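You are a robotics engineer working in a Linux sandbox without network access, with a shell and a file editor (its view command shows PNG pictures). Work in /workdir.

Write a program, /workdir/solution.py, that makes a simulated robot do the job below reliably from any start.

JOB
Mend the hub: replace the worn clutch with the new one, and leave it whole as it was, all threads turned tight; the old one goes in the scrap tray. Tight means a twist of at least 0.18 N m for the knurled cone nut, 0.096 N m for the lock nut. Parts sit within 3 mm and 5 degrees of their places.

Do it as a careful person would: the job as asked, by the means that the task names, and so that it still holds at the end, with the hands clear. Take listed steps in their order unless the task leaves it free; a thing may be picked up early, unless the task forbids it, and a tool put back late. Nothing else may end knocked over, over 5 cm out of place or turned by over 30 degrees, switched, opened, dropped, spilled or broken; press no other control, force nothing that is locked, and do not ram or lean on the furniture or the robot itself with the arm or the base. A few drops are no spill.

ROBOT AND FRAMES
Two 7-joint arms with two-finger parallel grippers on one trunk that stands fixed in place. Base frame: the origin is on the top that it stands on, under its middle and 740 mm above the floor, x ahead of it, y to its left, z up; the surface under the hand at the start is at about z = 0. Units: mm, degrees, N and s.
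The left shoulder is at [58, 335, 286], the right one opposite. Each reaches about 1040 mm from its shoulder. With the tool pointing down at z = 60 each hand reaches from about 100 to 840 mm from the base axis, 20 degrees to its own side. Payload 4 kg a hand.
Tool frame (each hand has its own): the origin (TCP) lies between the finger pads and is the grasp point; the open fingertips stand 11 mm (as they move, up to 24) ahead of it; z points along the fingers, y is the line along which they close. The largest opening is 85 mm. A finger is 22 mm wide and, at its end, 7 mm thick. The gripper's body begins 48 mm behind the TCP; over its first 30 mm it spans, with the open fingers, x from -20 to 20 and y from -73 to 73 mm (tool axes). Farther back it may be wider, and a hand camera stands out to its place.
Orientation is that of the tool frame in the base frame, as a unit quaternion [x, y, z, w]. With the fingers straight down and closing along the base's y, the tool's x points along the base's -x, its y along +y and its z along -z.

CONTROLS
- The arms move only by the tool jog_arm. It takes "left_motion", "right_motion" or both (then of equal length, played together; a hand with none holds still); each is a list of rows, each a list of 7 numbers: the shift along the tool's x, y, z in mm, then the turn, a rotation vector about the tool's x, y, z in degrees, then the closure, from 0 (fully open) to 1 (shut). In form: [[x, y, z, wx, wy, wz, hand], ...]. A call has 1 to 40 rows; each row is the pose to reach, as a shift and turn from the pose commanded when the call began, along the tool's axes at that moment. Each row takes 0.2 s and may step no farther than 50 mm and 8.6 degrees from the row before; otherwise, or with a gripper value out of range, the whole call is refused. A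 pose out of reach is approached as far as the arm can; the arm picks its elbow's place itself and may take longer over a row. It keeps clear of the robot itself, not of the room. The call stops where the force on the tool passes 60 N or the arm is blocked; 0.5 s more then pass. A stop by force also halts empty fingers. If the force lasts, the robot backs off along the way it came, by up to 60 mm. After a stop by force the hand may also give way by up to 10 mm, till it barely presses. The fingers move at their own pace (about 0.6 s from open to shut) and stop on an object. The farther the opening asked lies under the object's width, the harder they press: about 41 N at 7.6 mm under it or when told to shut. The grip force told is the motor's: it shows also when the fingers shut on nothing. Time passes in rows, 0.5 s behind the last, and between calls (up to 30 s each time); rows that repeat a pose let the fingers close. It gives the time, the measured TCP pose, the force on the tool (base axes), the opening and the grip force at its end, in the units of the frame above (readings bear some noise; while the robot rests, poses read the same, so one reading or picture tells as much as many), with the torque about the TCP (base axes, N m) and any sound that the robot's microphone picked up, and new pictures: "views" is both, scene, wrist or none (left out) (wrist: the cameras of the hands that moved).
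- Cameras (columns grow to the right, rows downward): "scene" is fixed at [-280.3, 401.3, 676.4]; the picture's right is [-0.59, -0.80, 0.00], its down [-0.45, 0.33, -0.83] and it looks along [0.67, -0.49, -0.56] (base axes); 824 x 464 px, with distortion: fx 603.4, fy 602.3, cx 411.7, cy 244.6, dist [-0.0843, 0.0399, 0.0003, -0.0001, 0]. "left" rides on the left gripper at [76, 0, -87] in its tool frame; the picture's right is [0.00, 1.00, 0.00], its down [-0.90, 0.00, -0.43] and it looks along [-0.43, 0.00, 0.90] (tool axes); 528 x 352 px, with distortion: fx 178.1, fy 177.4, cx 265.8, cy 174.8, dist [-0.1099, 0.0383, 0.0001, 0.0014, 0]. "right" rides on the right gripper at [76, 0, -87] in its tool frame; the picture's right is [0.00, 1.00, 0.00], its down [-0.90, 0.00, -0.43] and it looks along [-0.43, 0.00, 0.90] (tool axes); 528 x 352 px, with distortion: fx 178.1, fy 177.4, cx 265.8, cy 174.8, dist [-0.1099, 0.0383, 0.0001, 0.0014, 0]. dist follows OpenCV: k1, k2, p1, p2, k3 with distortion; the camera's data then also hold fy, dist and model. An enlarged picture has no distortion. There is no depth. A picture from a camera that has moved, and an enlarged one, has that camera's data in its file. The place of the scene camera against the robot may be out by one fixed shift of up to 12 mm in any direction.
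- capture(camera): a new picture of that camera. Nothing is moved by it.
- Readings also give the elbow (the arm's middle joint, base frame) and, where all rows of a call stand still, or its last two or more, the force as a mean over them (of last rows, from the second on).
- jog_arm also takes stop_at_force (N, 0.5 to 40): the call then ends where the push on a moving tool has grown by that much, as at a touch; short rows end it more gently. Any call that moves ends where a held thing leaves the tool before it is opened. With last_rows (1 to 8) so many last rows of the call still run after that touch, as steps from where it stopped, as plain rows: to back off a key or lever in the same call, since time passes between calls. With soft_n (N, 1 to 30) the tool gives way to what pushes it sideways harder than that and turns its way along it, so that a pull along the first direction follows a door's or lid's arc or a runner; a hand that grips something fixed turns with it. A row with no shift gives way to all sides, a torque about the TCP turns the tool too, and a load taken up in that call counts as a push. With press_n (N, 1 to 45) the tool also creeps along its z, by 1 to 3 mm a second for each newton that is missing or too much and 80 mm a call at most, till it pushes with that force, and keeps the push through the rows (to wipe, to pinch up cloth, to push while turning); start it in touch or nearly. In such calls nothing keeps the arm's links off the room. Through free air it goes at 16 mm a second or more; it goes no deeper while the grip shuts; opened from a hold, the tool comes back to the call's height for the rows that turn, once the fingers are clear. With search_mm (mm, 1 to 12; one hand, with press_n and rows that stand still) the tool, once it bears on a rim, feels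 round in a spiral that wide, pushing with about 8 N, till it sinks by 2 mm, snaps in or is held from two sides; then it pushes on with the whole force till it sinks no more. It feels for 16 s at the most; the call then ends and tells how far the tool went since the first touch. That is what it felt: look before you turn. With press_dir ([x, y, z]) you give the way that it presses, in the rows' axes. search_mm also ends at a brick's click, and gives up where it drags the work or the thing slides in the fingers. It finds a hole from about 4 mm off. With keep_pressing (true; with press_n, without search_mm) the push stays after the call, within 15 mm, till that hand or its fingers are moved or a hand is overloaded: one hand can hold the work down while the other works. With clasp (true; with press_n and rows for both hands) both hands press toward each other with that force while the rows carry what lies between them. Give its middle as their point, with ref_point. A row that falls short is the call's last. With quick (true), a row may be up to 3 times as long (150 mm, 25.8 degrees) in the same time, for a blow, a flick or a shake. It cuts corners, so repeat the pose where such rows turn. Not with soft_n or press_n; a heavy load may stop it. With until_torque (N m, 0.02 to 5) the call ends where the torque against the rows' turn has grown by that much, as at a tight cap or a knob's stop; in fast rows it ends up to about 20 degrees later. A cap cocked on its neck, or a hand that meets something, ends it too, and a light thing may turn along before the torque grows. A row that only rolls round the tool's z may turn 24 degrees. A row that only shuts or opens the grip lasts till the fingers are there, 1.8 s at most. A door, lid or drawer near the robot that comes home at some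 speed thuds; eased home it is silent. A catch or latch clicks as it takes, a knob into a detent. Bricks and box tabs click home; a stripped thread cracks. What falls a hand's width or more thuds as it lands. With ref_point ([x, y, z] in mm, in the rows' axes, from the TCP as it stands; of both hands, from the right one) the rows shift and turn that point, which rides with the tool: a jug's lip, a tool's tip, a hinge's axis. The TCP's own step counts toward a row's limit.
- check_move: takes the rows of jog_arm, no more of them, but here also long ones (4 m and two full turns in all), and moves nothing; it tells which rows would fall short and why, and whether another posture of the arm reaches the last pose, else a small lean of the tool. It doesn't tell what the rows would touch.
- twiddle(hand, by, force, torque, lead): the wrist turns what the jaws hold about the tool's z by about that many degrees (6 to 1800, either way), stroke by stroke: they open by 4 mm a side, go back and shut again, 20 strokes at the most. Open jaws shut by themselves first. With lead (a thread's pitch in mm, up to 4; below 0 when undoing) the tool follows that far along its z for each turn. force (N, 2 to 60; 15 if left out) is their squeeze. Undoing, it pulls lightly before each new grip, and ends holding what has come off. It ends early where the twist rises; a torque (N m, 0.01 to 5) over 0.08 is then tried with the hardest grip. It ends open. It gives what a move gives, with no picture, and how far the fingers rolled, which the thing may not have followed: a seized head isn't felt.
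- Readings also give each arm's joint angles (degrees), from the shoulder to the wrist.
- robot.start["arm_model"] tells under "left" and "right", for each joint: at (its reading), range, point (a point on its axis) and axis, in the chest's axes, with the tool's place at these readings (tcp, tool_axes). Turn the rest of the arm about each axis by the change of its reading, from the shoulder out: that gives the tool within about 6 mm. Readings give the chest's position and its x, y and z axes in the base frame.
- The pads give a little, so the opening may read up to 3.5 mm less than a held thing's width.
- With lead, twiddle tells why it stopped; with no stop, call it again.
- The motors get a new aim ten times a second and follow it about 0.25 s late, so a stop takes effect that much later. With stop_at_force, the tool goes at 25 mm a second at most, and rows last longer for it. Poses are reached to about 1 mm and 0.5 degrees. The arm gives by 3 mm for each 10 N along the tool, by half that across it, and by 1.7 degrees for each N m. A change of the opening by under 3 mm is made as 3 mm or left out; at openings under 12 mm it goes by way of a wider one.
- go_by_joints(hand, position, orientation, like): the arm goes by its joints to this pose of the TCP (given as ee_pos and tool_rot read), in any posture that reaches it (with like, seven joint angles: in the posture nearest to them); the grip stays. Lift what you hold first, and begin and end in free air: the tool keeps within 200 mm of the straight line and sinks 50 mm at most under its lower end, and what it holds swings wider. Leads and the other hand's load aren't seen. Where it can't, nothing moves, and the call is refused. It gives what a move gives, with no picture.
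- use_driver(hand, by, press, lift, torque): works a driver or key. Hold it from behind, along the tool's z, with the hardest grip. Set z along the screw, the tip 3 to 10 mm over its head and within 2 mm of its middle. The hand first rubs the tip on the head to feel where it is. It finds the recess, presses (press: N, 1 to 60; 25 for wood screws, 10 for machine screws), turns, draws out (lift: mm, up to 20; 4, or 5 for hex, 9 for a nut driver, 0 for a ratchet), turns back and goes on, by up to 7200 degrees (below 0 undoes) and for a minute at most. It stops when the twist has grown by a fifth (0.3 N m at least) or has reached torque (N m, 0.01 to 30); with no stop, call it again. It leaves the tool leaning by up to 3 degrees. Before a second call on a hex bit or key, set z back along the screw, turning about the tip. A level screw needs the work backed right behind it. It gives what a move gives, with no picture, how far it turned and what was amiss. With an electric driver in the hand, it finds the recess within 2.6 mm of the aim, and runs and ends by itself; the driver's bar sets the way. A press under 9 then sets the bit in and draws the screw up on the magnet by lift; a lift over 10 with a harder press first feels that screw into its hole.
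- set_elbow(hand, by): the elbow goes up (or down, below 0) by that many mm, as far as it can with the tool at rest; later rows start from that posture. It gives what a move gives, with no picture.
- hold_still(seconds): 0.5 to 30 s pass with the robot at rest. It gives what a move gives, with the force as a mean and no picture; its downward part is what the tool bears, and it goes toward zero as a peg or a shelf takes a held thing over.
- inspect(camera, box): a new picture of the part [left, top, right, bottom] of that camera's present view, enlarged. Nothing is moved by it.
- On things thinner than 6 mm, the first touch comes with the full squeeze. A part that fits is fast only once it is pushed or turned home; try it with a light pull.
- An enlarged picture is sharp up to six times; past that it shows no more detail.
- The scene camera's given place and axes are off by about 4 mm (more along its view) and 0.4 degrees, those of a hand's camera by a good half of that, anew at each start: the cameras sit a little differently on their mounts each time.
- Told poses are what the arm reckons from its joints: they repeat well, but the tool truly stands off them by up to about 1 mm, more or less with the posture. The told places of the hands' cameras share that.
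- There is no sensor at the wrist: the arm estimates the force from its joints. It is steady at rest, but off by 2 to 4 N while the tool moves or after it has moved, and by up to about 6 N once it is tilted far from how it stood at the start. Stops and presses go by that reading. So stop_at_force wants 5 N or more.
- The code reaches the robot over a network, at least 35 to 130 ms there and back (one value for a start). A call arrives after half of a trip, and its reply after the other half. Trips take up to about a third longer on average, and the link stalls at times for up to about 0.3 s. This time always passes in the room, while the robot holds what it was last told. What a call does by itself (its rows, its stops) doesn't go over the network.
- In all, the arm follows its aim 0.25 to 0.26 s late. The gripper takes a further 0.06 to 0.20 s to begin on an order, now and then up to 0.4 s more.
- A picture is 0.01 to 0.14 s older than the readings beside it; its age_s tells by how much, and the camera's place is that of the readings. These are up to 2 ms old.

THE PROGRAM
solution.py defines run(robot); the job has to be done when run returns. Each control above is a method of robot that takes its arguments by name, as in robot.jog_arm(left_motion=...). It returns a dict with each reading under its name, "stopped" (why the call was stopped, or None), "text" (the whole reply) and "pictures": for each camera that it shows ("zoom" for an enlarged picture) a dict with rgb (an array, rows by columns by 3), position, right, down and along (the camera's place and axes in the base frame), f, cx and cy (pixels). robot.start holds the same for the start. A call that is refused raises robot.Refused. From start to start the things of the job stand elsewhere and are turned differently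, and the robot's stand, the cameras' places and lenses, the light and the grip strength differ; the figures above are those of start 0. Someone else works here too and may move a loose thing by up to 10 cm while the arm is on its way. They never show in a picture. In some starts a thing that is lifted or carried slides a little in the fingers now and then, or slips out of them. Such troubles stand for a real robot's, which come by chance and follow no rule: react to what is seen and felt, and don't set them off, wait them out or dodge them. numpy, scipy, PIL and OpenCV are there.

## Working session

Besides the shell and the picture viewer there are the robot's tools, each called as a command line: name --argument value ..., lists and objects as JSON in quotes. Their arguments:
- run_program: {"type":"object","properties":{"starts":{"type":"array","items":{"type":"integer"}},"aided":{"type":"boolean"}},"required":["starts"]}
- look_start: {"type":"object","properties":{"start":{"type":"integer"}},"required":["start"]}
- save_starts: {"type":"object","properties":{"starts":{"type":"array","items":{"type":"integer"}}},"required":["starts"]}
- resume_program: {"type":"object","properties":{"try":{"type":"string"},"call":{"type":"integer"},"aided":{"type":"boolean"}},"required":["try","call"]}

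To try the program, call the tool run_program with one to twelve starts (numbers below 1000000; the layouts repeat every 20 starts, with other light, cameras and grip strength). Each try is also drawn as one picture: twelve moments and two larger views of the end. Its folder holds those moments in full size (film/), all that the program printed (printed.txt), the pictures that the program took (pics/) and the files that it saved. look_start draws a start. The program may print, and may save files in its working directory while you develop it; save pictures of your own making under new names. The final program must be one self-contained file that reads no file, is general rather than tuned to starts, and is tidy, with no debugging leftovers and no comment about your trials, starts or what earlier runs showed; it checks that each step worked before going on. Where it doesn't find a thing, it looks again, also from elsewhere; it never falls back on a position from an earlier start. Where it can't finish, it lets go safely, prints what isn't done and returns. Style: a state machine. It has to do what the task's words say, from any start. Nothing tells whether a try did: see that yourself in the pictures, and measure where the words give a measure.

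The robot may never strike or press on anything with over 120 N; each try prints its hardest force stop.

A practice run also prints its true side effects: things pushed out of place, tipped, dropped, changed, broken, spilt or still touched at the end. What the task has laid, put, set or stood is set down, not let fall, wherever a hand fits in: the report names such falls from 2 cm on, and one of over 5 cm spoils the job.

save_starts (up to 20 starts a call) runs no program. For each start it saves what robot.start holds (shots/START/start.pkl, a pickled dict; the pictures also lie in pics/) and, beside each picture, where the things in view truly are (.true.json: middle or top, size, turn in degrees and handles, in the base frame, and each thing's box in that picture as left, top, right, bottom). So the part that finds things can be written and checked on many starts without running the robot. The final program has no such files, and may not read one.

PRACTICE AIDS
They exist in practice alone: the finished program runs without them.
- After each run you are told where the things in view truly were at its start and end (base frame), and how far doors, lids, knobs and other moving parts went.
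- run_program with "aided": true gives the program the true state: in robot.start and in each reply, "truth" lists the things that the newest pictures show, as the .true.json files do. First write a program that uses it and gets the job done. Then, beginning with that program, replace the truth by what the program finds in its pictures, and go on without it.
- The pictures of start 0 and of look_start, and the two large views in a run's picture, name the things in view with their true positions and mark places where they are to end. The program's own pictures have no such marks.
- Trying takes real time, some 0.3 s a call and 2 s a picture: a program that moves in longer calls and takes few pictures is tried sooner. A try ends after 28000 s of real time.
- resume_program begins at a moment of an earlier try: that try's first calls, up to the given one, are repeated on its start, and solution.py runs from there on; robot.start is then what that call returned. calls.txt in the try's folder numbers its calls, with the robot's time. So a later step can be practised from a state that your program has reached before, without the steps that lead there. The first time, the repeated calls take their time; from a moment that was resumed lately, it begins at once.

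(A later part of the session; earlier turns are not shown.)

```bash
cd /workdir; for s in 2 3 7 11; do echo "== $s"; grep -E "TROUBLE|HINDER|INJECT|LOST" runs/039_start$s/log.txt | cut -c1-170 | head -60; done
```

```text
== 2
  INJECT drop lock nut 3
TROUBLE set_down the part has left the fingers
  LOST lock nut near [280.4  60.4 167.7] truth None
  INJECT drop cone nut 0
TROUBLE set_down the part has left the fingers
TROUBLE take_off the cone nut isn't on the hub
  LOST cone nut near [219.8  35.  167.8] truth None
  INJECT drop worn clutch 0
TROUBLE scrap the part has left the fingers
  LOST worn clutch near [ 333.4 -259.5  202.4] truth None
== 3
TROUBLE set_down the part has left the fingers
TROUBLE take_off the cone nut isn't on the hub
  LOST cone nut near [116.1 137.4 167.9] truth ([127.0, 135.0, 6.0], 0, -130.0)
TROUBLE set_down the part has left the fingers
  LOST sprocket near [ 479.7 -250.5   11.2] truth ([479.0, -250.0, 16.0], 0, -145.0)
  INJECT drop shell 1
TROUBLE set_down the part has left the fingers
TROUBLE take_off the shell isn't on the hub
  LOST shell near [250.6  -9.2 167.6] truth ([418.0, -87.0, 29.0], 90, -92.0)
TROUBLE pick_up the new clutch isn't where it was
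  LOST new clutch near [343.   27.4   0.1] truth ([359.0, -5.0, 12.0], 0, -160.0)
  INJECT drop new clutch 10
TROUBLE put_on the part has left the fingers
TROUBLE take_off the fingers missed the new clutch
  LOST new clutch near [210.5 100.4  67. ] truth ([289.0, 51.0, 12.0], 0, -81.0)
  INJECT skew shell 13 90
  LOST shell near [376.4  16.2  30.4] truth ([370.0, -18.0, 29.0], 90, -10.0)
  INJECT skew shell -26 90
  LOST shell near [376.4  16.2  30.4] truth ([370.0, -18.0, 29.0], 90, -11.0)
  INJECT skew shell -26 90
  LOST shell near [376.4  16.2  30.4] truth ([369.0, -18.0, 29.0], 90, -10.0)
  INJECT skew shell -26 90
  LOST shell near [376.4  16.2  30.4] truth ([369.0, -19.0, 29.0], 90, -11.0)
  INJECT skew shell 26 90
  INJECT drop sprocket 7
TROUBLE put_on the part has left the fingers
  LOST sprocket near [300.3 -16.9 168.3] truth ([349.0, -21.0, 16.0], 180, 102.0)
  LOST sprocket near [ 508.3 -250.1   33. ] truth ([483.0, -239.0, 19.0], 35, 97.0)
  INJECT skew sprocket 26 36
TROUBLE pick_up the fingers missed the sprocket
  LOST sprocket near [ 493.  -237.     7.5] truth ([488.0, -228.0, 19.0], 36, 101.0)
  INJECT skew sprocket 26 36
  INJECT drop cone nut 1
TROUBLE put_on the part has left the fingers
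TROUBLE take_off the cone nut isn't on the hub
  LOST cone nut near [210.9 100.7 167.7] truth ([-305.0, 1308.0, -728.0], 90, 63.0)
== 7
  INJECT drop cone nut 2
TROUBLE set_down the part has left the fingers
  LOST cone nut near [307.4 104.5 167.2] truth ([362.0, 92.0, 6.0], 0, 58.0)
  INJECT drop sprocket 6
TROUBLE set_down the part has left the fingers
  LOST sprocket near [219.9 120.3 168.1] truth ([212.0, 151.0, 19.0], 35, -102.0)
  INJECT drop worn clutch 1
TROUBLE scrap the part has left the fingers
  LOST worn clutch near [229.  -58.1 201.8] truth ([354.0, -45.0, 16.0], 106, -129.0)
  INJECT skew worn clutch 13 106
  LOST worn clutch near [ 105.2 -136.7   20.4] truth ([95.0, -129.0, 20.0], 90, 40.0)
  INJECT skew sprocket -26 36
TROUBLE pick_up the fingers missed the sprocket
  LOST sprocket near [220.8 148.5   7.1] truth ([212.0, 151.0, 19.0], 35, -102.0)
  INJECT skew sprocket -26 36
TROUBLE pick_up the fingers missed the sprocket
  LOST sprocket near [221.7 148.2   7.4] truth ([212.0, 151.0, 19.0], 35, -101.0)
  INJECT skew sprocket 13 36
   HINDER cone nut 0 []
TROUBLE pick_up the fingers met something
   HINDER cone nut 0 []
TROUBLE pick_up the fingers met something
   HINDER cone nut 0 []
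TROUBLE pick_up the fingers met something
   HINDER cone nut 0 []
TROUBLE pick_up the fingers met something
   HINDER cone nut 0 []
   HINDER cone nut 10 []
TROUBLE pick_up the fingers met something
   HINDER cone nut 0 []
   HINDER cone nut 10 []
TROUBLE pick_up the fingers met something
   HINDER cone nut 0 []
   HINDER cone nut 10 []
TROUBLE pick_up the fingers met something
   HINDER cone nut 0 []
   HINDER cone nut 10 []
TROUBLE pick_up the fingers met something
   HINDER cone nut 0 []
   HINDER cone nut 10 []
TROUBLE pick_up the fingers met something
   HINDER cone nut 0 []
   HINDER cone nut 10 []
TROUBLE pick_up the fingers met something
   HINDER cone nut 0 []
   HINDER cone nut 10 []
TROUBLE pick_up the fingers met something
   HINDER cone nut 0 []
   HINDER cone nut 10 []
TROUBLE pick_up the cone nut isn't where it was
  LOST cone nut near [362.1  91.5   0.1] truth ([362.0, 92.0, 6.0], 0, 58.0)
   HINDER cone nut 0 []
   HINDER cone nut 10 []
TROUBLE pick_up the fingers met something
   HINDER cone nut 0 []
   HINDER cone nut 10 []
TROUBLE pick_up the fingers met something
   HINDER cone nut 0 []
   HINDER cone nut 10 []
TROUBLE pick_up the fingers met something
== 11
  INJECT drop lock nut 7
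TROUBLE set_down the part has left the fingers
  LOST lock nut near [ 318.8 -149.5  168.1] truth None
  INJECT drop cone nut 2
TROUBLE set_down the part has left the fingers
  LOST cone nut near [236.4 -15.9 207.5] truth None
  INJECT drop shell 1
TROUBLE put_on the part has left the fingers
TROUBLE take_off the shell isn't on the hub
  LOST shell near [186.3 143.6 167.6] truth None
  INJECT skew shell 13 90
  LOST shell near [253.6 266.2  30.4] truth None
  INJECT skew shell 26 90
  LOST shell near [253.6 266.2  30.4] truth None
  INJECT skew shell -26 90
  INJECT drop sprocket 8
TROUBLE put_on the part has left the fingers
TROUBLE take_off the sprocket isn't on the hub
  LOST sprocket near [209.   28.4 187.6] truth None
  INJECT skew sprocket 26 36
  INJECT skew cone nut -26 47
   HINDER cone nut 0 []
  INJECT skew cone nut 26 47
TROUBLE pick_up the cone nut isn't where it was
  LOST cone nut near [331.3  67.8   7. ] truth None
   HINDER cone nut 0 []
TROUBLE put_on the cone nut slides past its thread, so it is upside down
  LOST cone nut near [260. 230.  12.] truth None
  LOST cone nut near [ 355.1 -192.9   14.9] truth None
  INJECT skew cone nut 13 90
TROUBLE pick_up the fingers missed the cone nut
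  LOST cone nut near [ 360.  -191.5   12.4] truth None
  INJECT skew cone nut 13 90
TROUBLE pick_up the fingers missed the cone nut
  LOST cone nut near [ 359.3 -191.6   12.7] truth None
  INJECT skew cone nut 26 90
TROUBLE pick_up the fingers missed the cone nut
  LOST cone nut near [ 359.5 -192.3   12.4] truth None
  INJECT skew cone nut 26 90
TROUBLE pick_up the fingers missed the cone nut
  LOST cone nut near [ 359.3 -192.5   12.7] truth None
  INJECT skew cone nut 26 90
TROUBLE pick_up the fingers missed the cone nut
  LOST cone nut near [ 358.9 -193.6   12.3] truth None
```

```bash
cd /workdir && f=runs/039_start7/log.txt; grep -nE "^STATE|TROUBLE|HINDER|INJECT|LOST" $f | cut -c1-150 | sed -n 38,100p; n=$(grep -n "the fingers met something" $f | head -1 | cut -d: -f1); sed -n "$((n-22)),$((n+2))p" $f | cut -c1-260
```

```text
370:STATE pick_up #298 t=549 stack=0 held=None
383:STATE put_on #312 t=570 stack=0 held=new clutch
395:STATE pick_up #325 t=587 stack=1 held=None
408:STATE put_on #339 t=605 stack=1 held=shell
420:STATE pick_up #352 t=622 stack=2 held=None
421:  INJECT skew sprocket -26 36
433:TROUBLE pick_up the fingers missed the sprocket
435:STATE recover #367 t=637 stack=2 held=None
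438:STATE search_for #370 t=642 stack=2 held=None
439:  LOST sprocket near [220.8 148.5   7.1] truth ([212.0, 151.0, 19.0], 35, -102.0)
460:STATE pick_up #380 t=650 stack=2 held=None
461:  INJECT skew sprocket -26 36
472:TROUBLE pick_up the fingers missed the sprocket
474:STATE recover #394 t=692 stack=2 held=None
477:STATE search_for #397 t=697 stack=2 held=None
478:  LOST sprocket near [221.7 148.2   7.4] truth ([212.0, 151.0, 19.0], 35, -101.0)
499:STATE pick_up #407 t=708 stack=2 held=None
500:  INJECT skew sprocket 13 36
511:STATE set_down #419 t=747 stack=2 held=sprocket
522:STATE pick_up #429 t=757 stack=2 held=None
534:STATE put_on #442 t=771 stack=2 held=sprocket
547:STATE pick_up #456 t=791 stack=3 held=None
548:   HINDER cone nut 0 []
560:TROUBLE pick_up the fingers met something
562:STATE recover #470 t=807 stack=3 held=None
564:STATE pick_up #472 t=811 stack=3 held=None
565:   HINDER cone nut 0 []
574:TROUBLE pick_up the fingers met something
576:STATE recover #483 t=820 stack=3 held=None
578:STATE pick_up #485 t=823 stack=3 held=None
579:   HINDER cone nut 0 []
590:TROUBLE pick_up the fingers met something
592:STATE recover #498 t=840 stack=3 held=None
594:STATE pick_up #500 t=843 stack=3 held=None
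595:   HINDER cone nut 0 []
606:TROUBLE pick_up the fingers met something
608:STATE recover #513 t=856 stack=3 held=None
610:STATE pick_up #515 t=860 stack=3 held=None
611:   HINDER cone nut 0 []
612:   HINDER cone nut 10 []
626:TROUBLE pick_up the fingers met something
628:STATE recover #533 t=882 stack=3 held=None
630:STATE pick_up #535 t=885 stack=3 held=None
631:   HINDER cone nut 0 []
632:   HINDER cone nut 10 []
645:TROUBLE pick_up the fingers met something
647:STATE recover #552 t=902 stack=3 held=None
649:STATE pick_up #554 t=905 stack=3 held=None
650:   HINDER cone nut 0 []
651:   HINDER cone nut 10 []
662:TROUBLE pick_up the fingers met something
664:STATE recover #569 t=919 stack=3 held=None
666:STATE pick_up #571 t=922 stack=3 held=None
667:   HINDER cone nut 0 []
668:   HINDER cone nut 10 []
679:TROUBLE pick_up the fingers met something
681:STATE recover #586 t=935 stack=3 held=None
683:STATE pick_up #588 t=938 stack=3 held=None
684:   HINDER cone nut 0 []
685:   HINDER cone nut 10 []
696:TROUBLE pick_up the fingers met something
698:STATE recover #603 t=952 stack=3 held=None
700:STATE pick_up #605 t=955 stack=3 held=None
   APPROACH n=13 got=0
   #448 SEE sprocket held m=0.64 [451.5  89.7 182.5] tilt=0 az=-0 err=[ 0.5 -0.3 -1.5] ttilt=0 tyaw=100.0 seen-hold=[-0.6 -0.6  0.9] pitch=-0.2 true-hold=[-0.2 -0.1 -0.5]
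  #449 jog1 t=781 p=[450.3  89.  204.5] yaw=201 ln=-0.4 F=[1 0 0] w=34.3 g=38 tz=-0.06 q3567=[-36, 26, 76, 136] ez=586 
  #451 jog7 t=784 p=[450.6  89.6 195.2] yaw=201 ln=-0.3 F=[-1 -1  0] w=34.3 g=39 tz=0.17 q3567=[-36, 26, 75, 136] ez=583 
  #452 jog12 t=787 p=[450.4  89.4 142.3] yaw=201 ln=-0.3 F=[-1  1  6] w=34.3 g=38 tz=0.23 q3567=[-35, 28, 68, 134] ez=567 
  #453 jog1 t=789 p=[450.5  89.4 142.1] yaw=201 ln=-0.3 F=[0 1 2] w=85.2 g=0 tz=0.22 q3567=[-35, 28, 68, 134] ez=567 
  #454 jog2 t=790 p=[450.1  89.4 184.2] yaw=201 ln=-0.4 F=[0 0 0] w=85.2 g=0 tz=0.00 q3567=[-36, 27, 73, 136] ez=581 
   #456 SEE sprocket hub m=0.58 [451.1  88.9 111.7] tilt=0 az=-0 err=[ 0.1 -1.1 -0.3] ttilt=0 tyaw=99.0 
   #456 SEE sprocket hub m=0.59 [451.   88.9 111.8] tilt=0 az=-0 err=[ 0.  -1.1 -0.2] ttilt=0 tyaw=99.0 
STATE pick_up #456 t=791 stack=3 held=None
   HINDER cone nut 0 []
  #457 jog1 t=792 p=[450.   89.4 183.5] yaw=201 ln=-0.3 F=[0 0 0] w=42.3 g=0 tz=0.00 q3567=[-36, 27, 73, 136] ez=580 
  #458 jog4 t=794 p=[450.1  89.4 320.3] yaw=201 ln=-0.0 F=[-1  1  0] w=42.3 g=0 tz=0.05 q3567=[-38, 24, 95, 140] ez=601 
  #459 go_0 t=798 p=[356.3  98.2 319.6] yaw=130 ln=0.1 F=[2 0 0] w=42.3 g=0 tz=0.02 q3567=[1, 0, 86, 75] ez=652 
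  #461 jog4 t=799 p=[356.1  98.3 319.8] yaw=130 ln=-31.8 F=[ 1 -1  1] w=42.3 g=0 tz=-0.05 q3567=[8, 23, 100, 64] ez=607 
  #462 jog6 t=801 p=[356.7  98.   81.9] yaw=130 ln=-32.1 F=[ 0 -2  0] w=42.3 g=0 tz=0.07 q3567=[7, 23, 71, 49] ez=536 
   APPROACH n=4 got=0
   #464 SEE cone nut table m=0.52 [361.8  91.7   6. ] tilt=0 az=-0 err=[-0.2 -0.3  0. ] ttilt=0 tyaw=58.0 
   #464 SEE cone nut table m=0.46 [361.8  91.8   6. ] tilt=0 az=0 err=[-0.2 -0.2  0. ] ttilt=0 tyaw=58.0 
  #465 jog6 t=804 p=[356.5  98.1  52.2] yaw=130 ln=-32.0 F=[ 2 -2  2] w=42.3 g=0 tz=0.01 q3567=[7, 23, 68, 48] ez=521 
  #466 jog1 t=805 p=[356.6  98.3  52.6] yaw=130 ln=-31.9 F=[ 2 -2  2] w=42.3 g=0 tz=0.00 q3567=[7, 23, 68, 48] ez=521 
  #468 jog5 t=807 p=[356.5  98.5  47.7] yaw=130 ln=-32.2 F=[ 1 -1  1] w=42.3 g=1 tz=-0.19 q3567=[7, 24, 68, 47] ez=517 stopped in row 4 : TOUCH 
TROUBLE pick_up the fingers met something
  TRUTH lock nut [270.  10.   5.] 0; cone nut [362.  92.   6.] 0; sprocket [451.  90. 112.] 0; shell [451.  90.  74.] 0; new clutch [451.  90.  79.] 0; worn clutch [  95. -129.   20.] 90
STATE recover #470 t=807 stack=3 held=None
```

View /workdir/runs/039_start7/film.png

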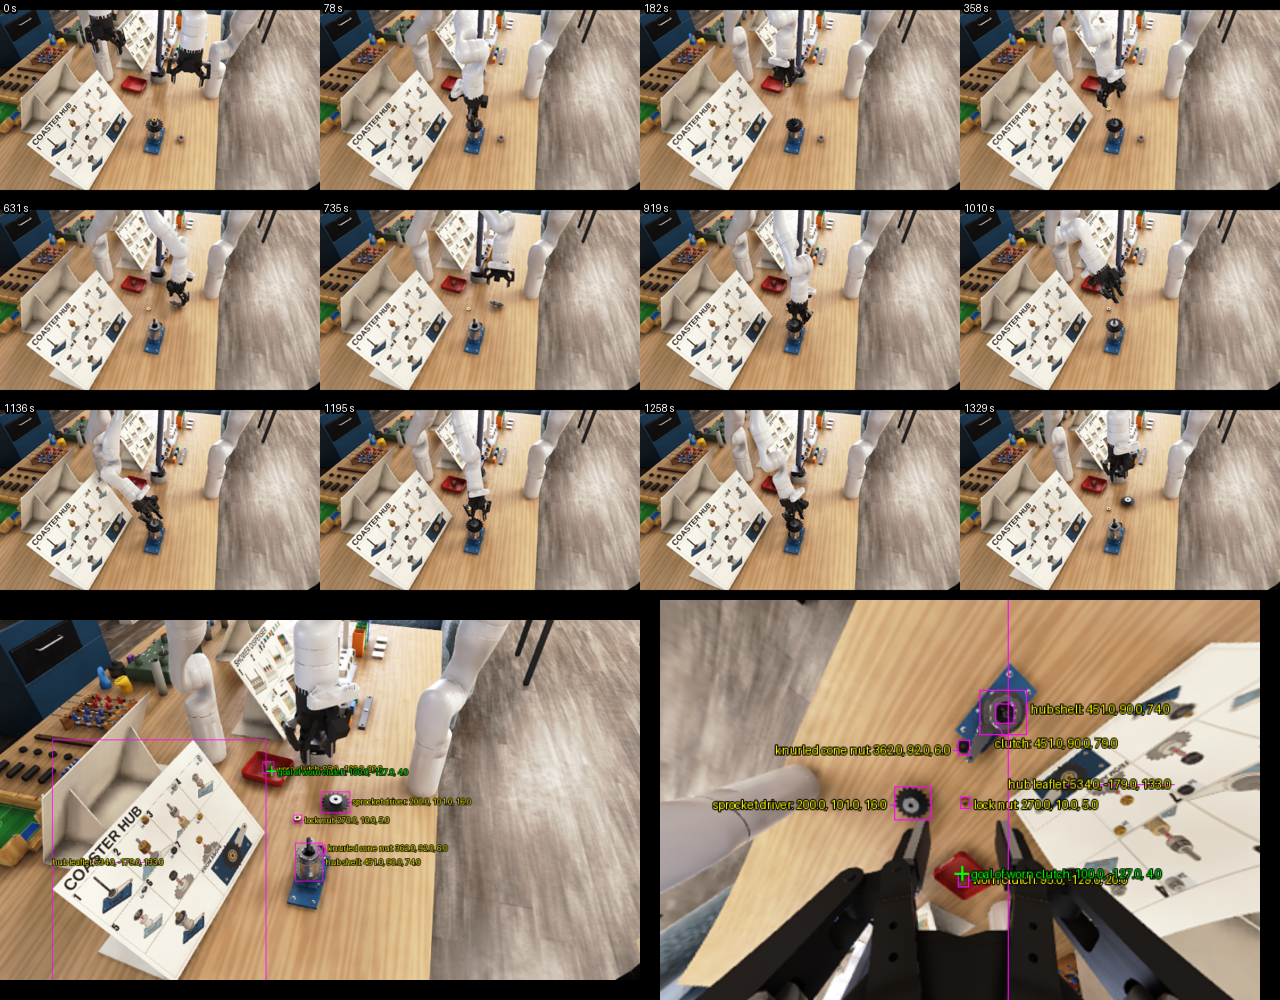

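```bash
cd /workdir && f=runs/039_start7/log.txt; grep -B1 "met something" $f | grep jog | cut -c1-150; grep -nE "^STATE|TROUBLE|HINDER" $f | tail -24 | cut -c1-120; cat dev/t_show.py; python3 dev/t_show.py 039_start7:464,477,527,580
```

```text
  #468 jog5 t=807 p=[356.5  98.5  47.7] yaw=130 ln=-32.2 F=[ 1 -1  1] w=42.3 g=1 tz=-0.19 q3567=[7, 24, 68, 47] ez=517 stopped in row 4 : TOUCH 
  #481 jog5 t=820 p=[360.2 101.   44.3] yaw=110 ln=-32.0 F=[-1  0  3] w=42.3 g=0 tz=-0.30 q3567=[8, 15, 80, 38] ez=482 stopped in row 5 : TOUCH 
  #496 jog5 t=840 p=[353.5  99.3  49. ] yaw=-40 ln=45.0 F=[0 1 2] w=42.8 g=0 tz=-0.25 q3567=[30, 16, 65, -123] ez=474 stopped in row 3 : TOUCH 
  #511 jog6 t=856 p=[359.   97.1  47.3] yaw=-60 ln=22.6 F=[-2 -2  3] w=42.8 g=1 tz=0.16 q3567=[6, 15, 64, -133] ez=533 stopped in row 4 : TOUCH 
  #531 jog6 t=882 p=[361.3  92.2  52.9] yaw=180 ln=0.0 F=[ 0 -1  4] w=42.8 g=0 tz=0.14 q3567=[-28, 27, 49, 104] ez=567 stopped in row 3 : TOUCH 
  #550 jog6 t=902 p=[362.1  91.2  52.9] yaw=200 ln=0.0 F=[0 0 2] w=42.3 g=0 tz=0.03 q3567=[-4, 4, 45, 142] ez=584 stopped in row 3 : TOUCH 
  #567 jog6 t=919 p=[361.5  91.   52.8] yaw=160 ln=-0.0 F=[ 0 -2  1] w=42.8 g=1 tz=0.09 q3567=[3, -3, 45, 108] ez=585 stopped in row 3 : TOUCH 
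  #584 jog6 t=935 p=[361.1  91.   52.8] yaw=140 ln=-0.3 F=[1 0 3] w=42.8 g=1 tz=-0.13 q3567=[6, -6, 46, 90] ez=583 stopped in row 3 : TOUCH 
  #601 jog6 t=952 p=[353.1  91.6  55.5] yaw=180 ln=-32.2 F=[-1  0  4] w=42.8 g=1 tz=-0.09 q3567=[20, 43, 25, 69] ez=586 stopped in row 3 : TOUCH 
  #618 jog6 t=968 p=[353.3  94.9  55. ] yaw=160 ln=-31.7 F=[-3 -1  2] w=42.8 g=1 tz=-0.11 q3567=[15, 30, 43, 64] ez=565 stopped in row 3 : TOUCH 
  #635 jog6 t=985 p=[354.1  87.4  55.2] yaw=200 ln=-31.7 F=[-1  1  5] w=42.8 g=0 tz=-0.14 q3567=[31, 60, 4, 70] ez=591 stopped in row 3 : TOUCH 
  #673 jog6 t=1041 p=[351.7  93.7  54.5] yaw=-10 ln=45.1 F=[-1  0  4] w=42.8 g=1 tz=-0.29 q3567=[30, 39, 34, -125] ez=531 stopped in row 3 : TOUCH 
  #692 jog6 t=1063 p=[352.8  88.   54.5] yaw=20 ln=44.7 F=[-1  1  6] w=42.8 g=1 tz=-0.46 q3567=[0, 114, 40, -166] ez=583 stopped in row 3 : TOUCH 
  #709 jog6 t=1079 p=[356.3  83.9  53.6] yaw=39 ln=45.6 F=[-3  3  4] w=42.8 g=0 tz=-0.57 q3567=[-29, 139, 57, -154] ez=560 stopped in row 3 : TOUCH 
  #729 jog6 t=1104 p=[357.4  82.   53.4] yaw=59 ln=45.9 F=[-1  2  4] w=42.8 g=0 tz=-0.26 q3567=[-39, -18, -51, 42] ez=536 stopped in row 3 : TOUCH 
  #749 jog6 t=1136 p=[363.3  81.6  53.8] yaw=80 ln=46.0 F=[-2  3  3] w=42.8 g=0 tz=-0.16 q3567=[15, -129, 51, 167] ez=578 stopped in row 3 : TOUCH 
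  #767 jog6 t=1157 p=[358.2  90.9  55.5] yaw=10 ln=22.8 F=[-1  1  5] w=42.3 g=1 tz=-0.15 q3567=[33, -9, 20, -47] ez=588 stopped in row 3 : TOUCH 
  #786 jog6 t=1178 p=[356.4  94.1  54.9] yaw=-20 ln=22.5 F=[-1  1  3] w=42.3 g=0 tz=-0.16 q3567=[9, 24, 42, -106] ez=580 stopped in row 3 : TOUCH 
  #803 jog6 t=1195 p=[356.5  87.8  55.3] yaw=30 ln=22.3 F=[-2  1  5] w=42.8 g=1 tz=-0.24 q3567=[8, 35, 12, -64] ez=617 stopped in row 3 : TOUCH 
  #818 jog6 t=1211 p=[357.6  95.2  51.6] yaw=-40 ln=22.4 F=[ 1 -1  1] w=42.3 g=0 tz=-0.03 q3567=[11, 16, 53, -117] ez=557 stopped in row 3 : TOUCH 
  #835 jog6 t=1228 p=[358.1  87.1  55.3] yaw=50 ln=22.6 F=[-3  2  4] w=42.3 g=0 tz=-0.27 q3567=[-2, 35, 5, -40] ez=622 stopped in row 3 : TOUCH 
  #855 jog6 t=1258 p=[366.   85.9  53.1] yaw=69 ln=23.2 F=[-1  1  4] w=53.6 g=0 tz=-0.16 q3567=[-10, -10, 5, 31] ez=616 stopped in row 4 : TOUCH 
  #867 jog6 t=1277 p=[366.3  96.4  51.1] yaw=-81 ln=22.5 F=[ 0 -1  3] w=43.2 g=0 tz=-0.07 q3567=[30, -10, 73, -133] ez=498 
  #907 jog6 t=1324 p=[362.3  92.   52.9] yaw=40 ln=0.2 F=[-1 -1  2] w=42.8 g=0 tz=-0.13 q3567=[-14, 14, 46, -26] ez=580 stopped in row 3 : TOUCH 
953:TROUBLE pick_up the fingers met something
955:STATE recover #837 t=1228 stack=3 held=None
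957:STATE pick_up #839 t=1232 stack=3 held=None
958:   HINDER cone nut 0 []
959:   HINDER cone nut 10 []
974:TROUBLE pick_up the fingers met something
976:STATE recover #857 t=1258 stack=3 held=None
978:STATE pick_up #859 t=1261 stack=3 held=None
979:   HINDER cone nut 0 []
980:   HINDER cone nut 10 []
990:TROUBLE pick_up the hand met something
992:STATE recover #869 t=1277 stack=3 held=None
994:STATE pick_up #871 t=1281 stack=3 held=None
995:   HINDER cone nut 0 []
996:   HINDER cone nut 10 []
997:   HINDER cone nut 25 ['shell', 'sprocket', 'new clutch']
998:STATE take_off #871 t=1281 stack=3 held=None
1010:STATE set_down #883 t=1298 stack=2 held=sprocket
1020:STATE pick_up #893 t=1310 stack=2 held=None
1021:   HINDER cone nut 0 []
1022:   HINDER cone nut 10 []
1034:TROUBLE pick_up the fingers met something
1036:STATE give_up #909 t=1324 stack=2 held=None
1037:STATE recover #909 t=1324 stack=2 held=None
import sys; sys.path.insert(0,'/workdir/dev')
from data import *
S=src()
parts={p.name:p for p in (*S.MENDED,S.WORN_CLUTCH)}
ims=[]
for arg in sys.argv[1:]:
    run,calls=arg.split(':'); R=recs(S,run)
    for c in map(int,calls.split(',')):
        rs=[r for r in R if r['call']==c]; r=max(rs,key=lambda r:r['match']); v=view_of(S,r)
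        im=draw(S,v,parts[r['part']].shape,r['pose'],k=1)
        cv2.putText(im,f"{run[-2:]}#{c} {r['part']} {r['match']:.2f} t{r['pose'].tilt:.0f}",(4,16),0,.55,(255,255,0),2)
        ims.append(im)
mont(ims,3)Traceback (most recent call last):
  File "/workdir/dev/t_show.py", line 9, in <module>
    rs=[r for r in R if r['call']==c]; r=max(rs,key=lambda r:r['match']); v=view_of(S,r)
                                         ~~~^^^^^^^^^^^^^^^^^^^^^^^^^^^^
ValueError: max() iterable argument is empty
```

```bash
cd /workdir && f=runs/039_start7/log.txt; grep "SEE cone nut table" $f | awk '{print $1}' | uniq | tr '\n' ' '; python3 dev/t_show.py 039_start7:464,492,527,580,597,669
```

```text
#135 #163 #464 #477 #492 #507 #523 #542 #559 #576 #593 #610 #627 #646 #660 #665 #684 #701 #721 #741 #759 #778 #795 #812 #827 #847 #866 #899 Traceback (most recent call last):
  File "/workdir/dev/t_show.py", line 9, in <module>
    rs=[r for r in R if r['call']==c]; r=max(rs,key=lambda r:r['match']); v=view_of(S,r)
                                         ~~~^^^^^^^^^^^^^^^^^^^^^^^^^^^^
ValueError: max() iterable argument is empty
```

```bash
cd /workdir && python3 dev/t_show.py 039_start7:464,492,523,576,660,665 && echo ok
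```

```text
ok
```

View /workdir/pics/a.png

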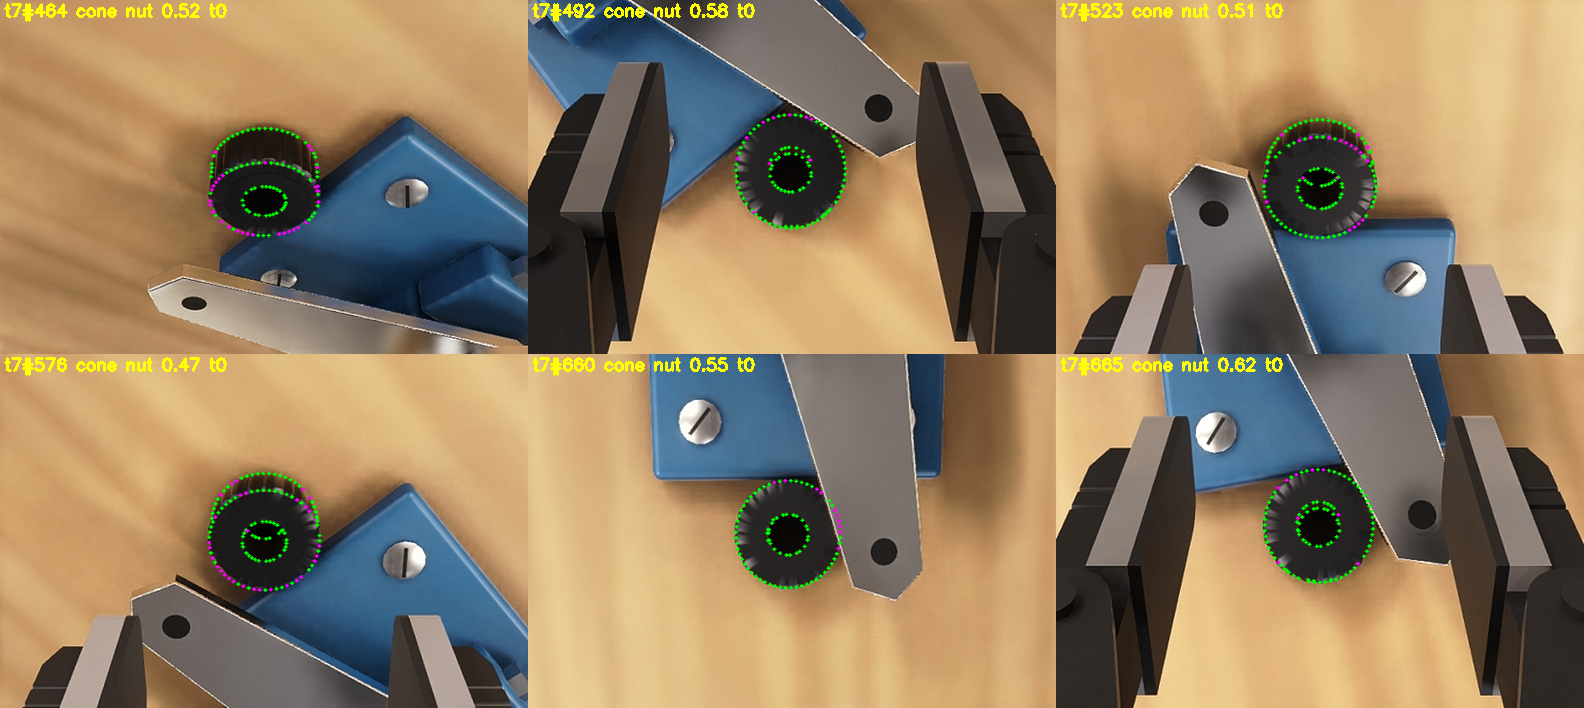

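```bash
cd /workdir && ls -l --time-style=full-iso runs/039_start*/printed.txt runs/039_start*/solution.py | cut -c30-; for f in runs/0[23]*/log.txt; do n=$(grep -c "TROUBLE pick_up the \(fingers\|hand\) met" $f); m=$(grep -c "can't get at" $f); d=$(grep -c "left the fingers" $f); echo "$f $n $m $d"; done | awk '{d+=$4; r++} $2>0||$3>0 {print} END {print "runs",r,"drops",d}'; f=runs/039_start2/log.txt; n=$(grep -n "INJECT drop worn" $f | cut -d: -f1); sed -n "$((n-3)),\$p" $f | grep -vE "m=0\.[01]|jog|go_|APPROACH" | cut -c1-170 | head -50
```

```text
13 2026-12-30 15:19:58.925482313 +0000 runs/039_start11/printed.txt
08 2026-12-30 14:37:19.467292820 +0000 runs/039_start11/solution.py
49 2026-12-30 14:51:21.217409863 +0000 runs/039_start2/printed.txt
08 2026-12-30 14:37:19.309374352 +0000 runs/039_start2/solution.py
13 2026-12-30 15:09:21.069455409 +0000 runs/039_start3/printed.txt
08 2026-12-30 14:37:20.223974931 +0000 runs/039_start3/solution.py
02 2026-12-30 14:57:19.259033157 +0000 runs/039_start7/printed.txt
08 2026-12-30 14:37:20.182154861 +0000 runs/039_start7/solution.py
runs/020_start24/log.txt 0 1 1
runs/020_start26/log.txt 0 1 2
runs/022_start40/log.txt 0 11 4
runs/022_start41/log.txt 1 0 4
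runs/022_start42/log.txt 0 26 3
runs/023_start40/log.txt 0 25 4
runs/023_start43/log.txt 0 15 5
runs/023_start44/log.txt 0 21 6
runs/023_start45/log.txt 0 26 2
runs/023_start46/log.txt 0 17 4
runs/023_start48/log.txt 0 29 1
runs/025_start87/log.txt 22 0 2
runs/031_start149/log.txt 0 22 4
runs/032_start149/log.txt 1 0 1
runs/034_start129/log.txt 3 0 3
runs/037_start162/log.txt 0 27 2
runs/039_start7/log.txt 24 0 3
runs 117 drops 143
STATE scrap #223 t=426 stack=0 held=worn clutch
  INJECT drop worn clutch 0
TROUBLE scrap the part has left the fingers
STATE recover #228 t=431 stack=0 held=worn clutch
STATE search_for #231 t=434 stack=0 held=None
  LOST worn clutch near [ 333.4 -259.5  202.4] truth None
   ODD worn clutch 11 [[290, 0], [90, 10], [340, -20], [170, 60], [490, -80], [340, -70], [430, -60]]
   #269 SEE worn clutch table m=0.22 [80.7 15.8 16.4] tilt=90 az=-0  
   #269 SEE worn clutch table m=0.23 [80.8 15.7 16.4] tilt=90 az=-0  
   #269 SEE worn clutch table m=0.22 [77.6 17.6 16.3] tilt=106 az=12  
   #269 SEE worn clutch table m=0.20 [79.3 15.3 16.3] tilt=106 az=-1  
   #269 SEE worn clutch table m=0.23 [77.7 17.6 16.3] tilt=106 az=12  
   #269 SEE worn clutch table m=0.21 [67.  15.3 19.7] tilt=62 az=-167  
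   #269 SEE worn clutch table m=0.22 [67.3 15.4 19.8] tilt=64 az=-167  
   #274 SEE worn clutch table m=0.20 [86.6 15.5 16.4] tilt=90 az=11  
   #274 SEE worn clutch table m=0.28 [71.7 16.1 16.4] tilt=90 az=-0  
   #274 SEE worn clutch table m=0.28 [61.8  5.7 16.4] tilt=90 az=-179  
   #274 SEE worn clutch table m=0.28 [61.7  5.7 16.4] tilt=90 az=-179  
   #274 SEE worn clutch table m=0.21 [63.2  6.8 16.3] tilt=106 az=-167  
   #274 SEE worn clutch table m=0.20 [81.1 13.3 16.3] tilt=106 az=-1  
   #274 SEE worn clutch table m=0.21 [63.1  6.8 16.3] tilt=106 az=-167  
   #274 SEE worn clutch table m=0.20 [75.2  3.8 16.5] tilt=119 az=-1  
   #274 SEE worn clutch table m=0.20 [75.2  3.7 16.6] tilt=119 az=-2  
   #282 SEE worn clutch table m=0.20 [164.8  76.2  16.8] tilt=106 az=-83  
   #282 SEE worn clutch table m=0.23 [164.8  76.1  17.5] tilt=106 az=-83  
   #282 SEE worn clutch table m=0.25 [147.3  47.7  47.4] tilt=90 az=0  
   #282 SEE worn clutch table m=0.24 [147.2  47.6  47.1] tilt=90 az=-0  
   #282 SEE worn clutch table m=0.20 [158.1  71.4  47.3] tilt=106 az=-95  
   #282 SEE worn clutch table m=0.22 [158.1  71.4  47.3] tilt=106 az=-95  
   #282 SEE worn clutch table m=0.20 [157.1  76.6  47.3] tilt=119 az=-92  
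   ODD worn clutch 15 [[80, 0], [320, -90], [410, -260], [120, -350], [-100, -210], [330, -550], [100, 180], [400, -310]]
   #313 SEE worn clutch table m=0.23 [82.8 15.7 16.4] tilt=90 az=1  
   #313 SEE worn clutch table m=0.25 [71.8 16.7 16.4] tilt=90 az=13  
   #313 SEE worn clutch table m=0.20 [72.3 16.6 16.4] tilt=90 az=22  
   #313 SEE worn clutch table m=0.24 [71.8 16.6 16.4] tilt=90 az=13  
   #313 SEE worn clutch table m=0.21 [66.2 15.7 19.6] tilt=58 az=-179  
   #322 SEE worn clutch table m=0.25 [ 385.9 -252.2   16.4] tilt=90 az=168  
   #322 SEE worn clutch table m=0.25 [ 385.9 -252.3   16.4] tilt=90 az=168  
   #322 SEE worn clutch table m=0.20 [ 407.  -253.4   16.3] tilt=106 az=-2  
   #322 SEE worn clutch table m=0.20 [ 407.  -253.5   16.3] tilt=106 az=-3  
  #330 check : row 2, 3, 4, 5, 6, 7, 8, 9 (row 2: the arm would meet the robot's body; short by 27.0 mm and 33.0 deg
  #331 check : row 2, 3, 4, 5, 6, 7, 8, 9, 10 (row 2: the arm would meet the robot's body; short by 21.0 mm and 28.0
  #332 check : row 2, 3, 4, 5, 6, 7, 8, 9 (row 2: the arm would meet the robot's body; short by 27.0 mm and 33.0 deg
  #333 check : row 2, 3, 4, 5, 6, 7, 8, 9, 10 (row 2: the arm would meet the robot's body; short by 21.0 mm and 28.0
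  #334 check : row 2, 3, 4, 5, 6, 7, 8, 9 (row 2: the arm would meet the robot's body; short by 34.0 mm and 36.0 deg
  #335 check : row 2, 3, 4, 5, 6, 7, 8, 9, 10 (row 2: the arm would meet the robot's body; short by 20.0 mm and 28.0
  #343 check : row 2, 3, 4, 5, 6, 7 (row 2: the arm would meet the robot's body; short by 39.0 mm and 12.0 degrees; 
  #344 check : row 2, 3, 4, 5, 6, 7 (row 2: the arm would meet the robot's body; short by 38.0 mm and 14.0 degrees; 
  #345 check : row 2, 3, 4, 5, 6, 7, 8 (row 2: the arm would meet the robot's body; short by 16.0 mm and 7.0 degrees
  #346 check : row 2, 3, 4, 5, 6 (row 2: the arm would meet the robot's body; short by 80.0 mm and 21.0 degrees; ano
```

View /workdir/runs/039_start2/film.png

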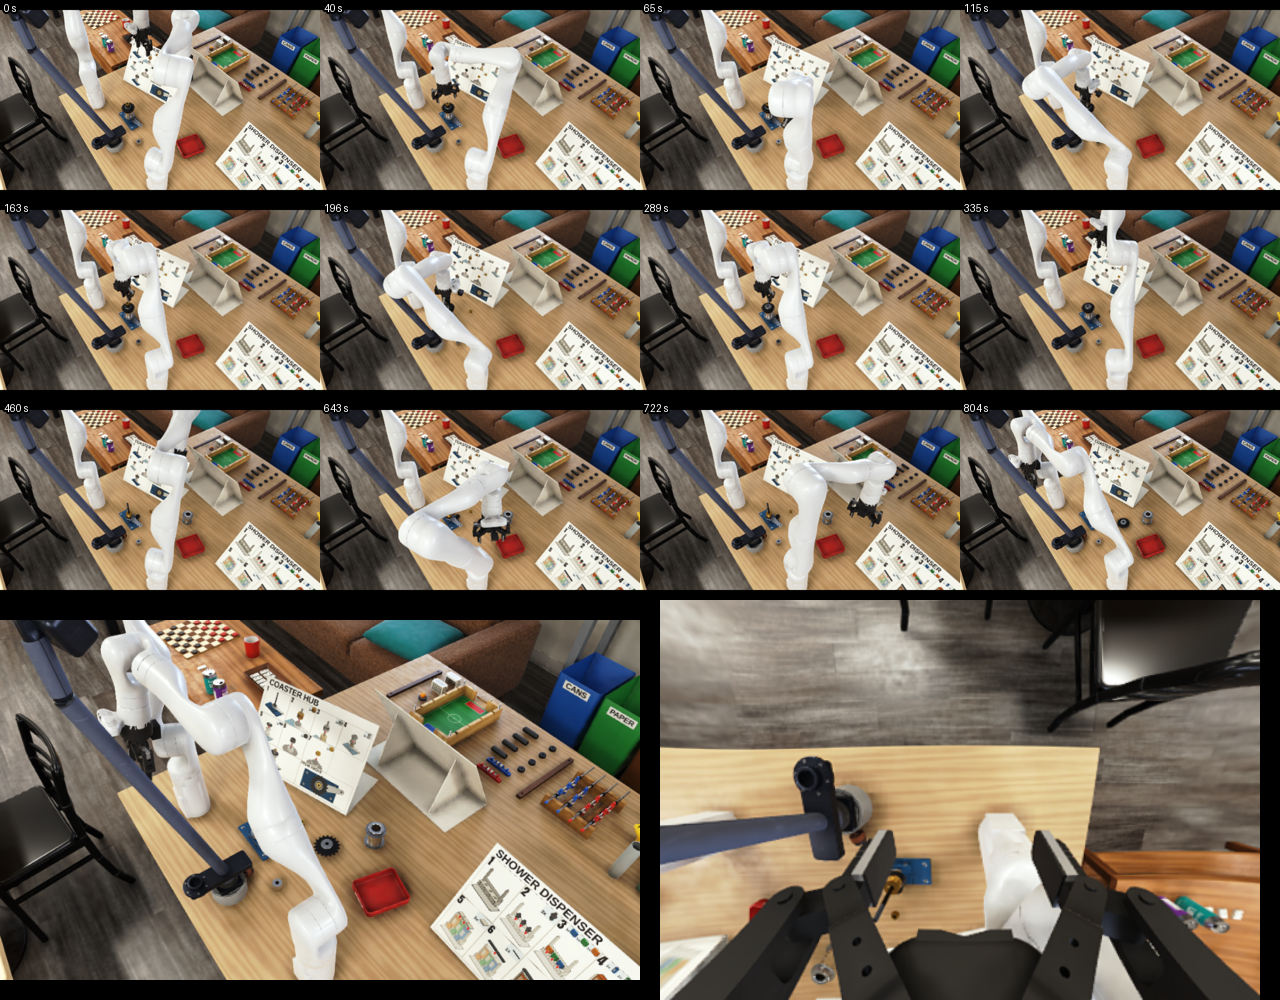

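```bash
cd /workdir && f=runs/039_start11/log.txt; n=$(grep -n "INJECT skew cone nut -26 47" $f | cut -d: -f1); sed -n "$((n-1)),\$p" $f | grep -E "^STATE|TROUBLE|INJECT|LOST|ODD|m=0\.[4-9]" | cut -c1-150 | awk '{k=$1 $2; if(k!=p) print; p=k}' | head -120; grep -B2 "missed the cone" $f | grep jog1 | cut -c1-110
```

```text
STATE pick_up #610 t=1083 stack=3 held=None
  INJECT skew cone nut -26 47
TROUBLE pick_up the cone nut isn't where it was
STATE recover #620 t=1095 stack=3 held=None
STATE search_for #622 t=1098 stack=3 held=None
  LOST cone nut near [331.3  67.8   7. ] truth None
   #632 SEE cone nut table m=0.66 [332.4  68.6   6. ] tilt=0 az=0  
STATE pick_up #632 t=1112 stack=3 held=None
   #639 SEE cone nut table m=0.53 [331.7  69.3   6. ] tilt=0 az=0  
STATE set_down #646 t=1132 stack=3 held=cone nut
   #654 SEE cone nut held m=0.50 [259.6 228.7  35.7] tilt=1 az=140  seen-hold=[ 1.4  0.3 -0.3] pitch=0.7
   #659 SEE cone nut table m=0.58 [259.8 229.8   6. ] tilt=0 az=140  
STATE pick_up #659 t=1159 stack=3 held=None
   #667 SEE cone nut table m=0.54 [260.3 231.5   5.9] tilt=0 az=140  
STATE put_on #674 t=1180 stack=3 held=cone nut
   #679 SEE cone nut held m=0.45 [160.5  99.8 173.1] tilt=1 az=140  seen-hold=[ 0.2 -0.2  0.8] pitch=1.3
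TROUBLE put_on the cone nut slides past its thread, so it is upside down
STATE recover #687 t=1193 stack=3 held=cone nut
STATE set_down #689 t=1197 stack=3 held=cone nut
   #694 SEE cone nut held m=0.55 [259.  229.5  35.3] tilt=179 az=140  seen-hold=[-1.3  0.   1. ] pitch=-0.8
STATE search_for #697 t=1207 stack=3 held=None
  LOST cone nut near [260. 230.  12.] truth None
   #705 SEE cone nut table m=0.76 [259.8 229.4   6. ] tilt=0 az=0  
STATE pick_up #705 t=1213 stack=3 held=None
   #713 SEE cone nut table m=0.50 [259.9 229.3   6. ] tilt=180 az=0  
STATE set_down #720 t=1233 stack=3 held=cone nut
   #728 SEE cone nut held m=0.59 [ 349.4 -190.3   42.2] tilt=102 az=150  seen-hold=[-0.5 -0.4  0.9] pitch=0.4
STATE search_for #731 t=1254 stack=3 held=None
  LOST cone nut near [ 355.1 -192.9   14.9] truth None
   #739 SEE cone nut table m=0.63 [ 354.4 -188.5   12.5] tilt=90 az=151  
STATE pick_up #739 t=1261 stack=3 held=None
  INJECT skew cone nut 13 90
   #745 SEE cone nut table m=0.44 [ 354.8 -188.6   12.5] tilt=90 az=150  
TROUBLE pick_up the fingers missed the cone nut
STATE recover #753 t=1276 stack=3 held=None
STATE search_for #756 t=1281 stack=3 held=None
  LOST cone nut near [ 360.  -191.5   12.4] truth None
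   #766 SEE cone nut table m=0.51 [ 354.  -188.8   12.5] tilt=90 az=153  
STATE pick_up #766 t=1289 stack=3 held=None
  INJECT skew cone nut 13 90
   #773 SEE cone nut table m=0.59 [ 354.  -188.8   12.5] tilt=91 az=152  
TROUBLE pick_up the fingers missed the cone nut
STATE recover #781 t=1307 stack=3 held=None
STATE search_for #784 t=1312 stack=3 held=None
  LOST cone nut near [ 359.3 -191.6   12.7] truth None
   #794 SEE cone nut table m=0.68 [ 353.7 -189.6   12.5] tilt=90 az=153  
STATE pick_up #794 t=1322 stack=3 held=None
  INJECT skew cone nut 26 90
   #800 SEE cone nut table m=0.47 [ 354.1 -189.7   12.4] tilt=90 az=154  
TROUBLE pick_up the fingers missed the cone nut
STATE recover #808 t=1337 stack=3 held=None
STATE search_for #811 t=1342 stack=3 held=None
  LOST cone nut near [ 359.5 -192.3   12.4] truth None
   #819 SEE cone nut table m=0.64 [ 353.8 -190.1   12.5] tilt=90 az=153  
   ODD cone nut 27 [[350, -190], [400, 310], [370, 180], [490, -100], [790, 160], [280, -70], [730, -80], [570, -90]]
   #848 SEE cone nut table m=0.66 [ 353.8 -190.2   12.5] tilt=90 az=153  
   #865 SEE cone nut table m=0.40 [494.1 -96.9  12.5] tilt=90 az=75  
   #881 SEE cone nut table m=0.41 [139.9 142.5 130.3] tilt=90 az=0  
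STATE pick_up #885 t=1479 stack=3 held=None
  INJECT skew cone nut 26 90
   #891 SEE cone nut table m=0.59 [ 353.9 -189.7   12.5] tilt=91 az=153  
TROUBLE pick_up the fingers missed the cone nut
STATE recover #899 t=1503 stack=3 held=None
STATE search_for #902 t=1508 stack=3 held=None
  LOST cone nut near [ 359.3 -192.5   12.7] truth None
   #912 SEE cone nut table m=0.67 [ 353.8 -190.8   12.5] tilt=90 az=153  
   ODD cone nut 31 [[350, -190], [410, 320], [370, 180], [490, -100], [790, 160], [280, -70], [730, -70], [570, -90]]
   #937 SEE cone nut table m=0.65 [ 353.9 -190.7   12.5] tilt=90 az=153  
   ODD cone nut 35 [[350, -190], [-40, -560], [630, -190], [370, 100], [490, -100], [380, 160], [-120, -260], [120, -250]]
   #1007 SEE cone nut table m=0.65 [ 353.7 -190.8   12.5] tilt=90 az=153  
   #1022 SEE cone nut table m=0.42 [ 634.1 -198.    12.5] tilt=90 az=-0  
   #1041 SEE cone nut table m=0.40 [494.2 -96.9  12.5] tilt=90 az=75  
   #1048 SEE cone nut table m=0.40 [389.4 148.3  12.5] tilt=90 az=72  
STATE pick_up #1053 t=1798 stack=3 held=None
  INJECT skew cone nut 26 90
   #1063 SEE cone nut table m=0.59 [ 353.6 -190.8   12.5] tilt=89 az=153  
TROUBLE pick_up the fingers missed the cone nut
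STATE recover #1071 t=1831 stack=3 held=None
STATE search_for #1074 t=1837 stack=3 held=None
  LOST cone nut near [ 358.9 -193.6   12.3] truth None
   #1084 SEE cone nut table m=0.68 [ 353.7 -191.5   12.5] tilt=90 az=154  
   ODD cone nut 39 [[350, -190], [400, 310], [370, 180], [370, 100], [790, 160], [760, -110], [490, -100], [730, -70]]
   #1109 SEE cone nut table m=0.66 [ 353.8 -191.3   12.5] tilt=90 az=154  
   #1139 SEE cone nut table m=0.43 [138.1  57.4 130.1] tilt=90 az=0  
   ODD cone nut 43 [[350, -190], [-40, -560], [630, -190], [120, -250], [490, -100], [380, 160], [280, -250], [-110, -240]]
   #1164 SEE cone nut table m=0.64 [ 353.6 -191.3   12.5] tilt=90 az=154  
   #1179 SEE cone nut table m=0.41 [ 633.9 -197.9   12.5] tilt=90 az=0  
   #1199 SEE cone nut table m=0.40 [494.2 -97.2  12.5] tilt=90 az=75  
   #1211 SEE cone nut table m=0.48 [387.1 137.9  12.5] tilt=90 az=-108  
   ODD cone nut 47 [[360, -190], [-130, 270], [410, 320], [-130, 200], [-110, 520], [380, 120], [40, -90], [120, -250]]
   #1264 SEE cone nut table m=0.66 [ 353.7 -191.3   12.5] tilt=90 az=154  
STATE give_up #1275 t=2175 stack=3 held=None
STATE recover #1275 t=2175 stack=3 held=None
  #751 jog1 t=1276 p=[ 354.6 -188.8   28.5] yaw=-17 ln=-0.4 F=[-2 -1  1] w=27.6 g=34 tz=-0.06 q3567=[18, -30, 
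  #779 jog1 t=1307 p=[ 353.2 -188.7   28.2] yaw=165 ln=-1.7 F=[-2  0  1] w=27.6 g=34 tz=-0.04 q3567=[-31, 52, 
  #806 jog1 t=1337 p=[ 358.6 -189.3   27.3] yaw=-0 ln=-16.1 F=[ 2 -2  1] w=28.3 g=34 tz=-0.11 q3567=[17, -23, 
  #897 jog1 t=1503 p=[ 359.9 -190.1   28. ] yaw=179 ln=21.1 F=[ 1 -2  2] w=28.3 g=34 tz=-0.20 q3567=[-23, 11, 
  #1069 jog1 t=1831 p=[ 364.9 -191.3   26.2] yaw=178 ln=46.3 F=[ 3 -2  2] w=28.3 g=34 tz=-0.30 q3567=[-21, 3, 
```

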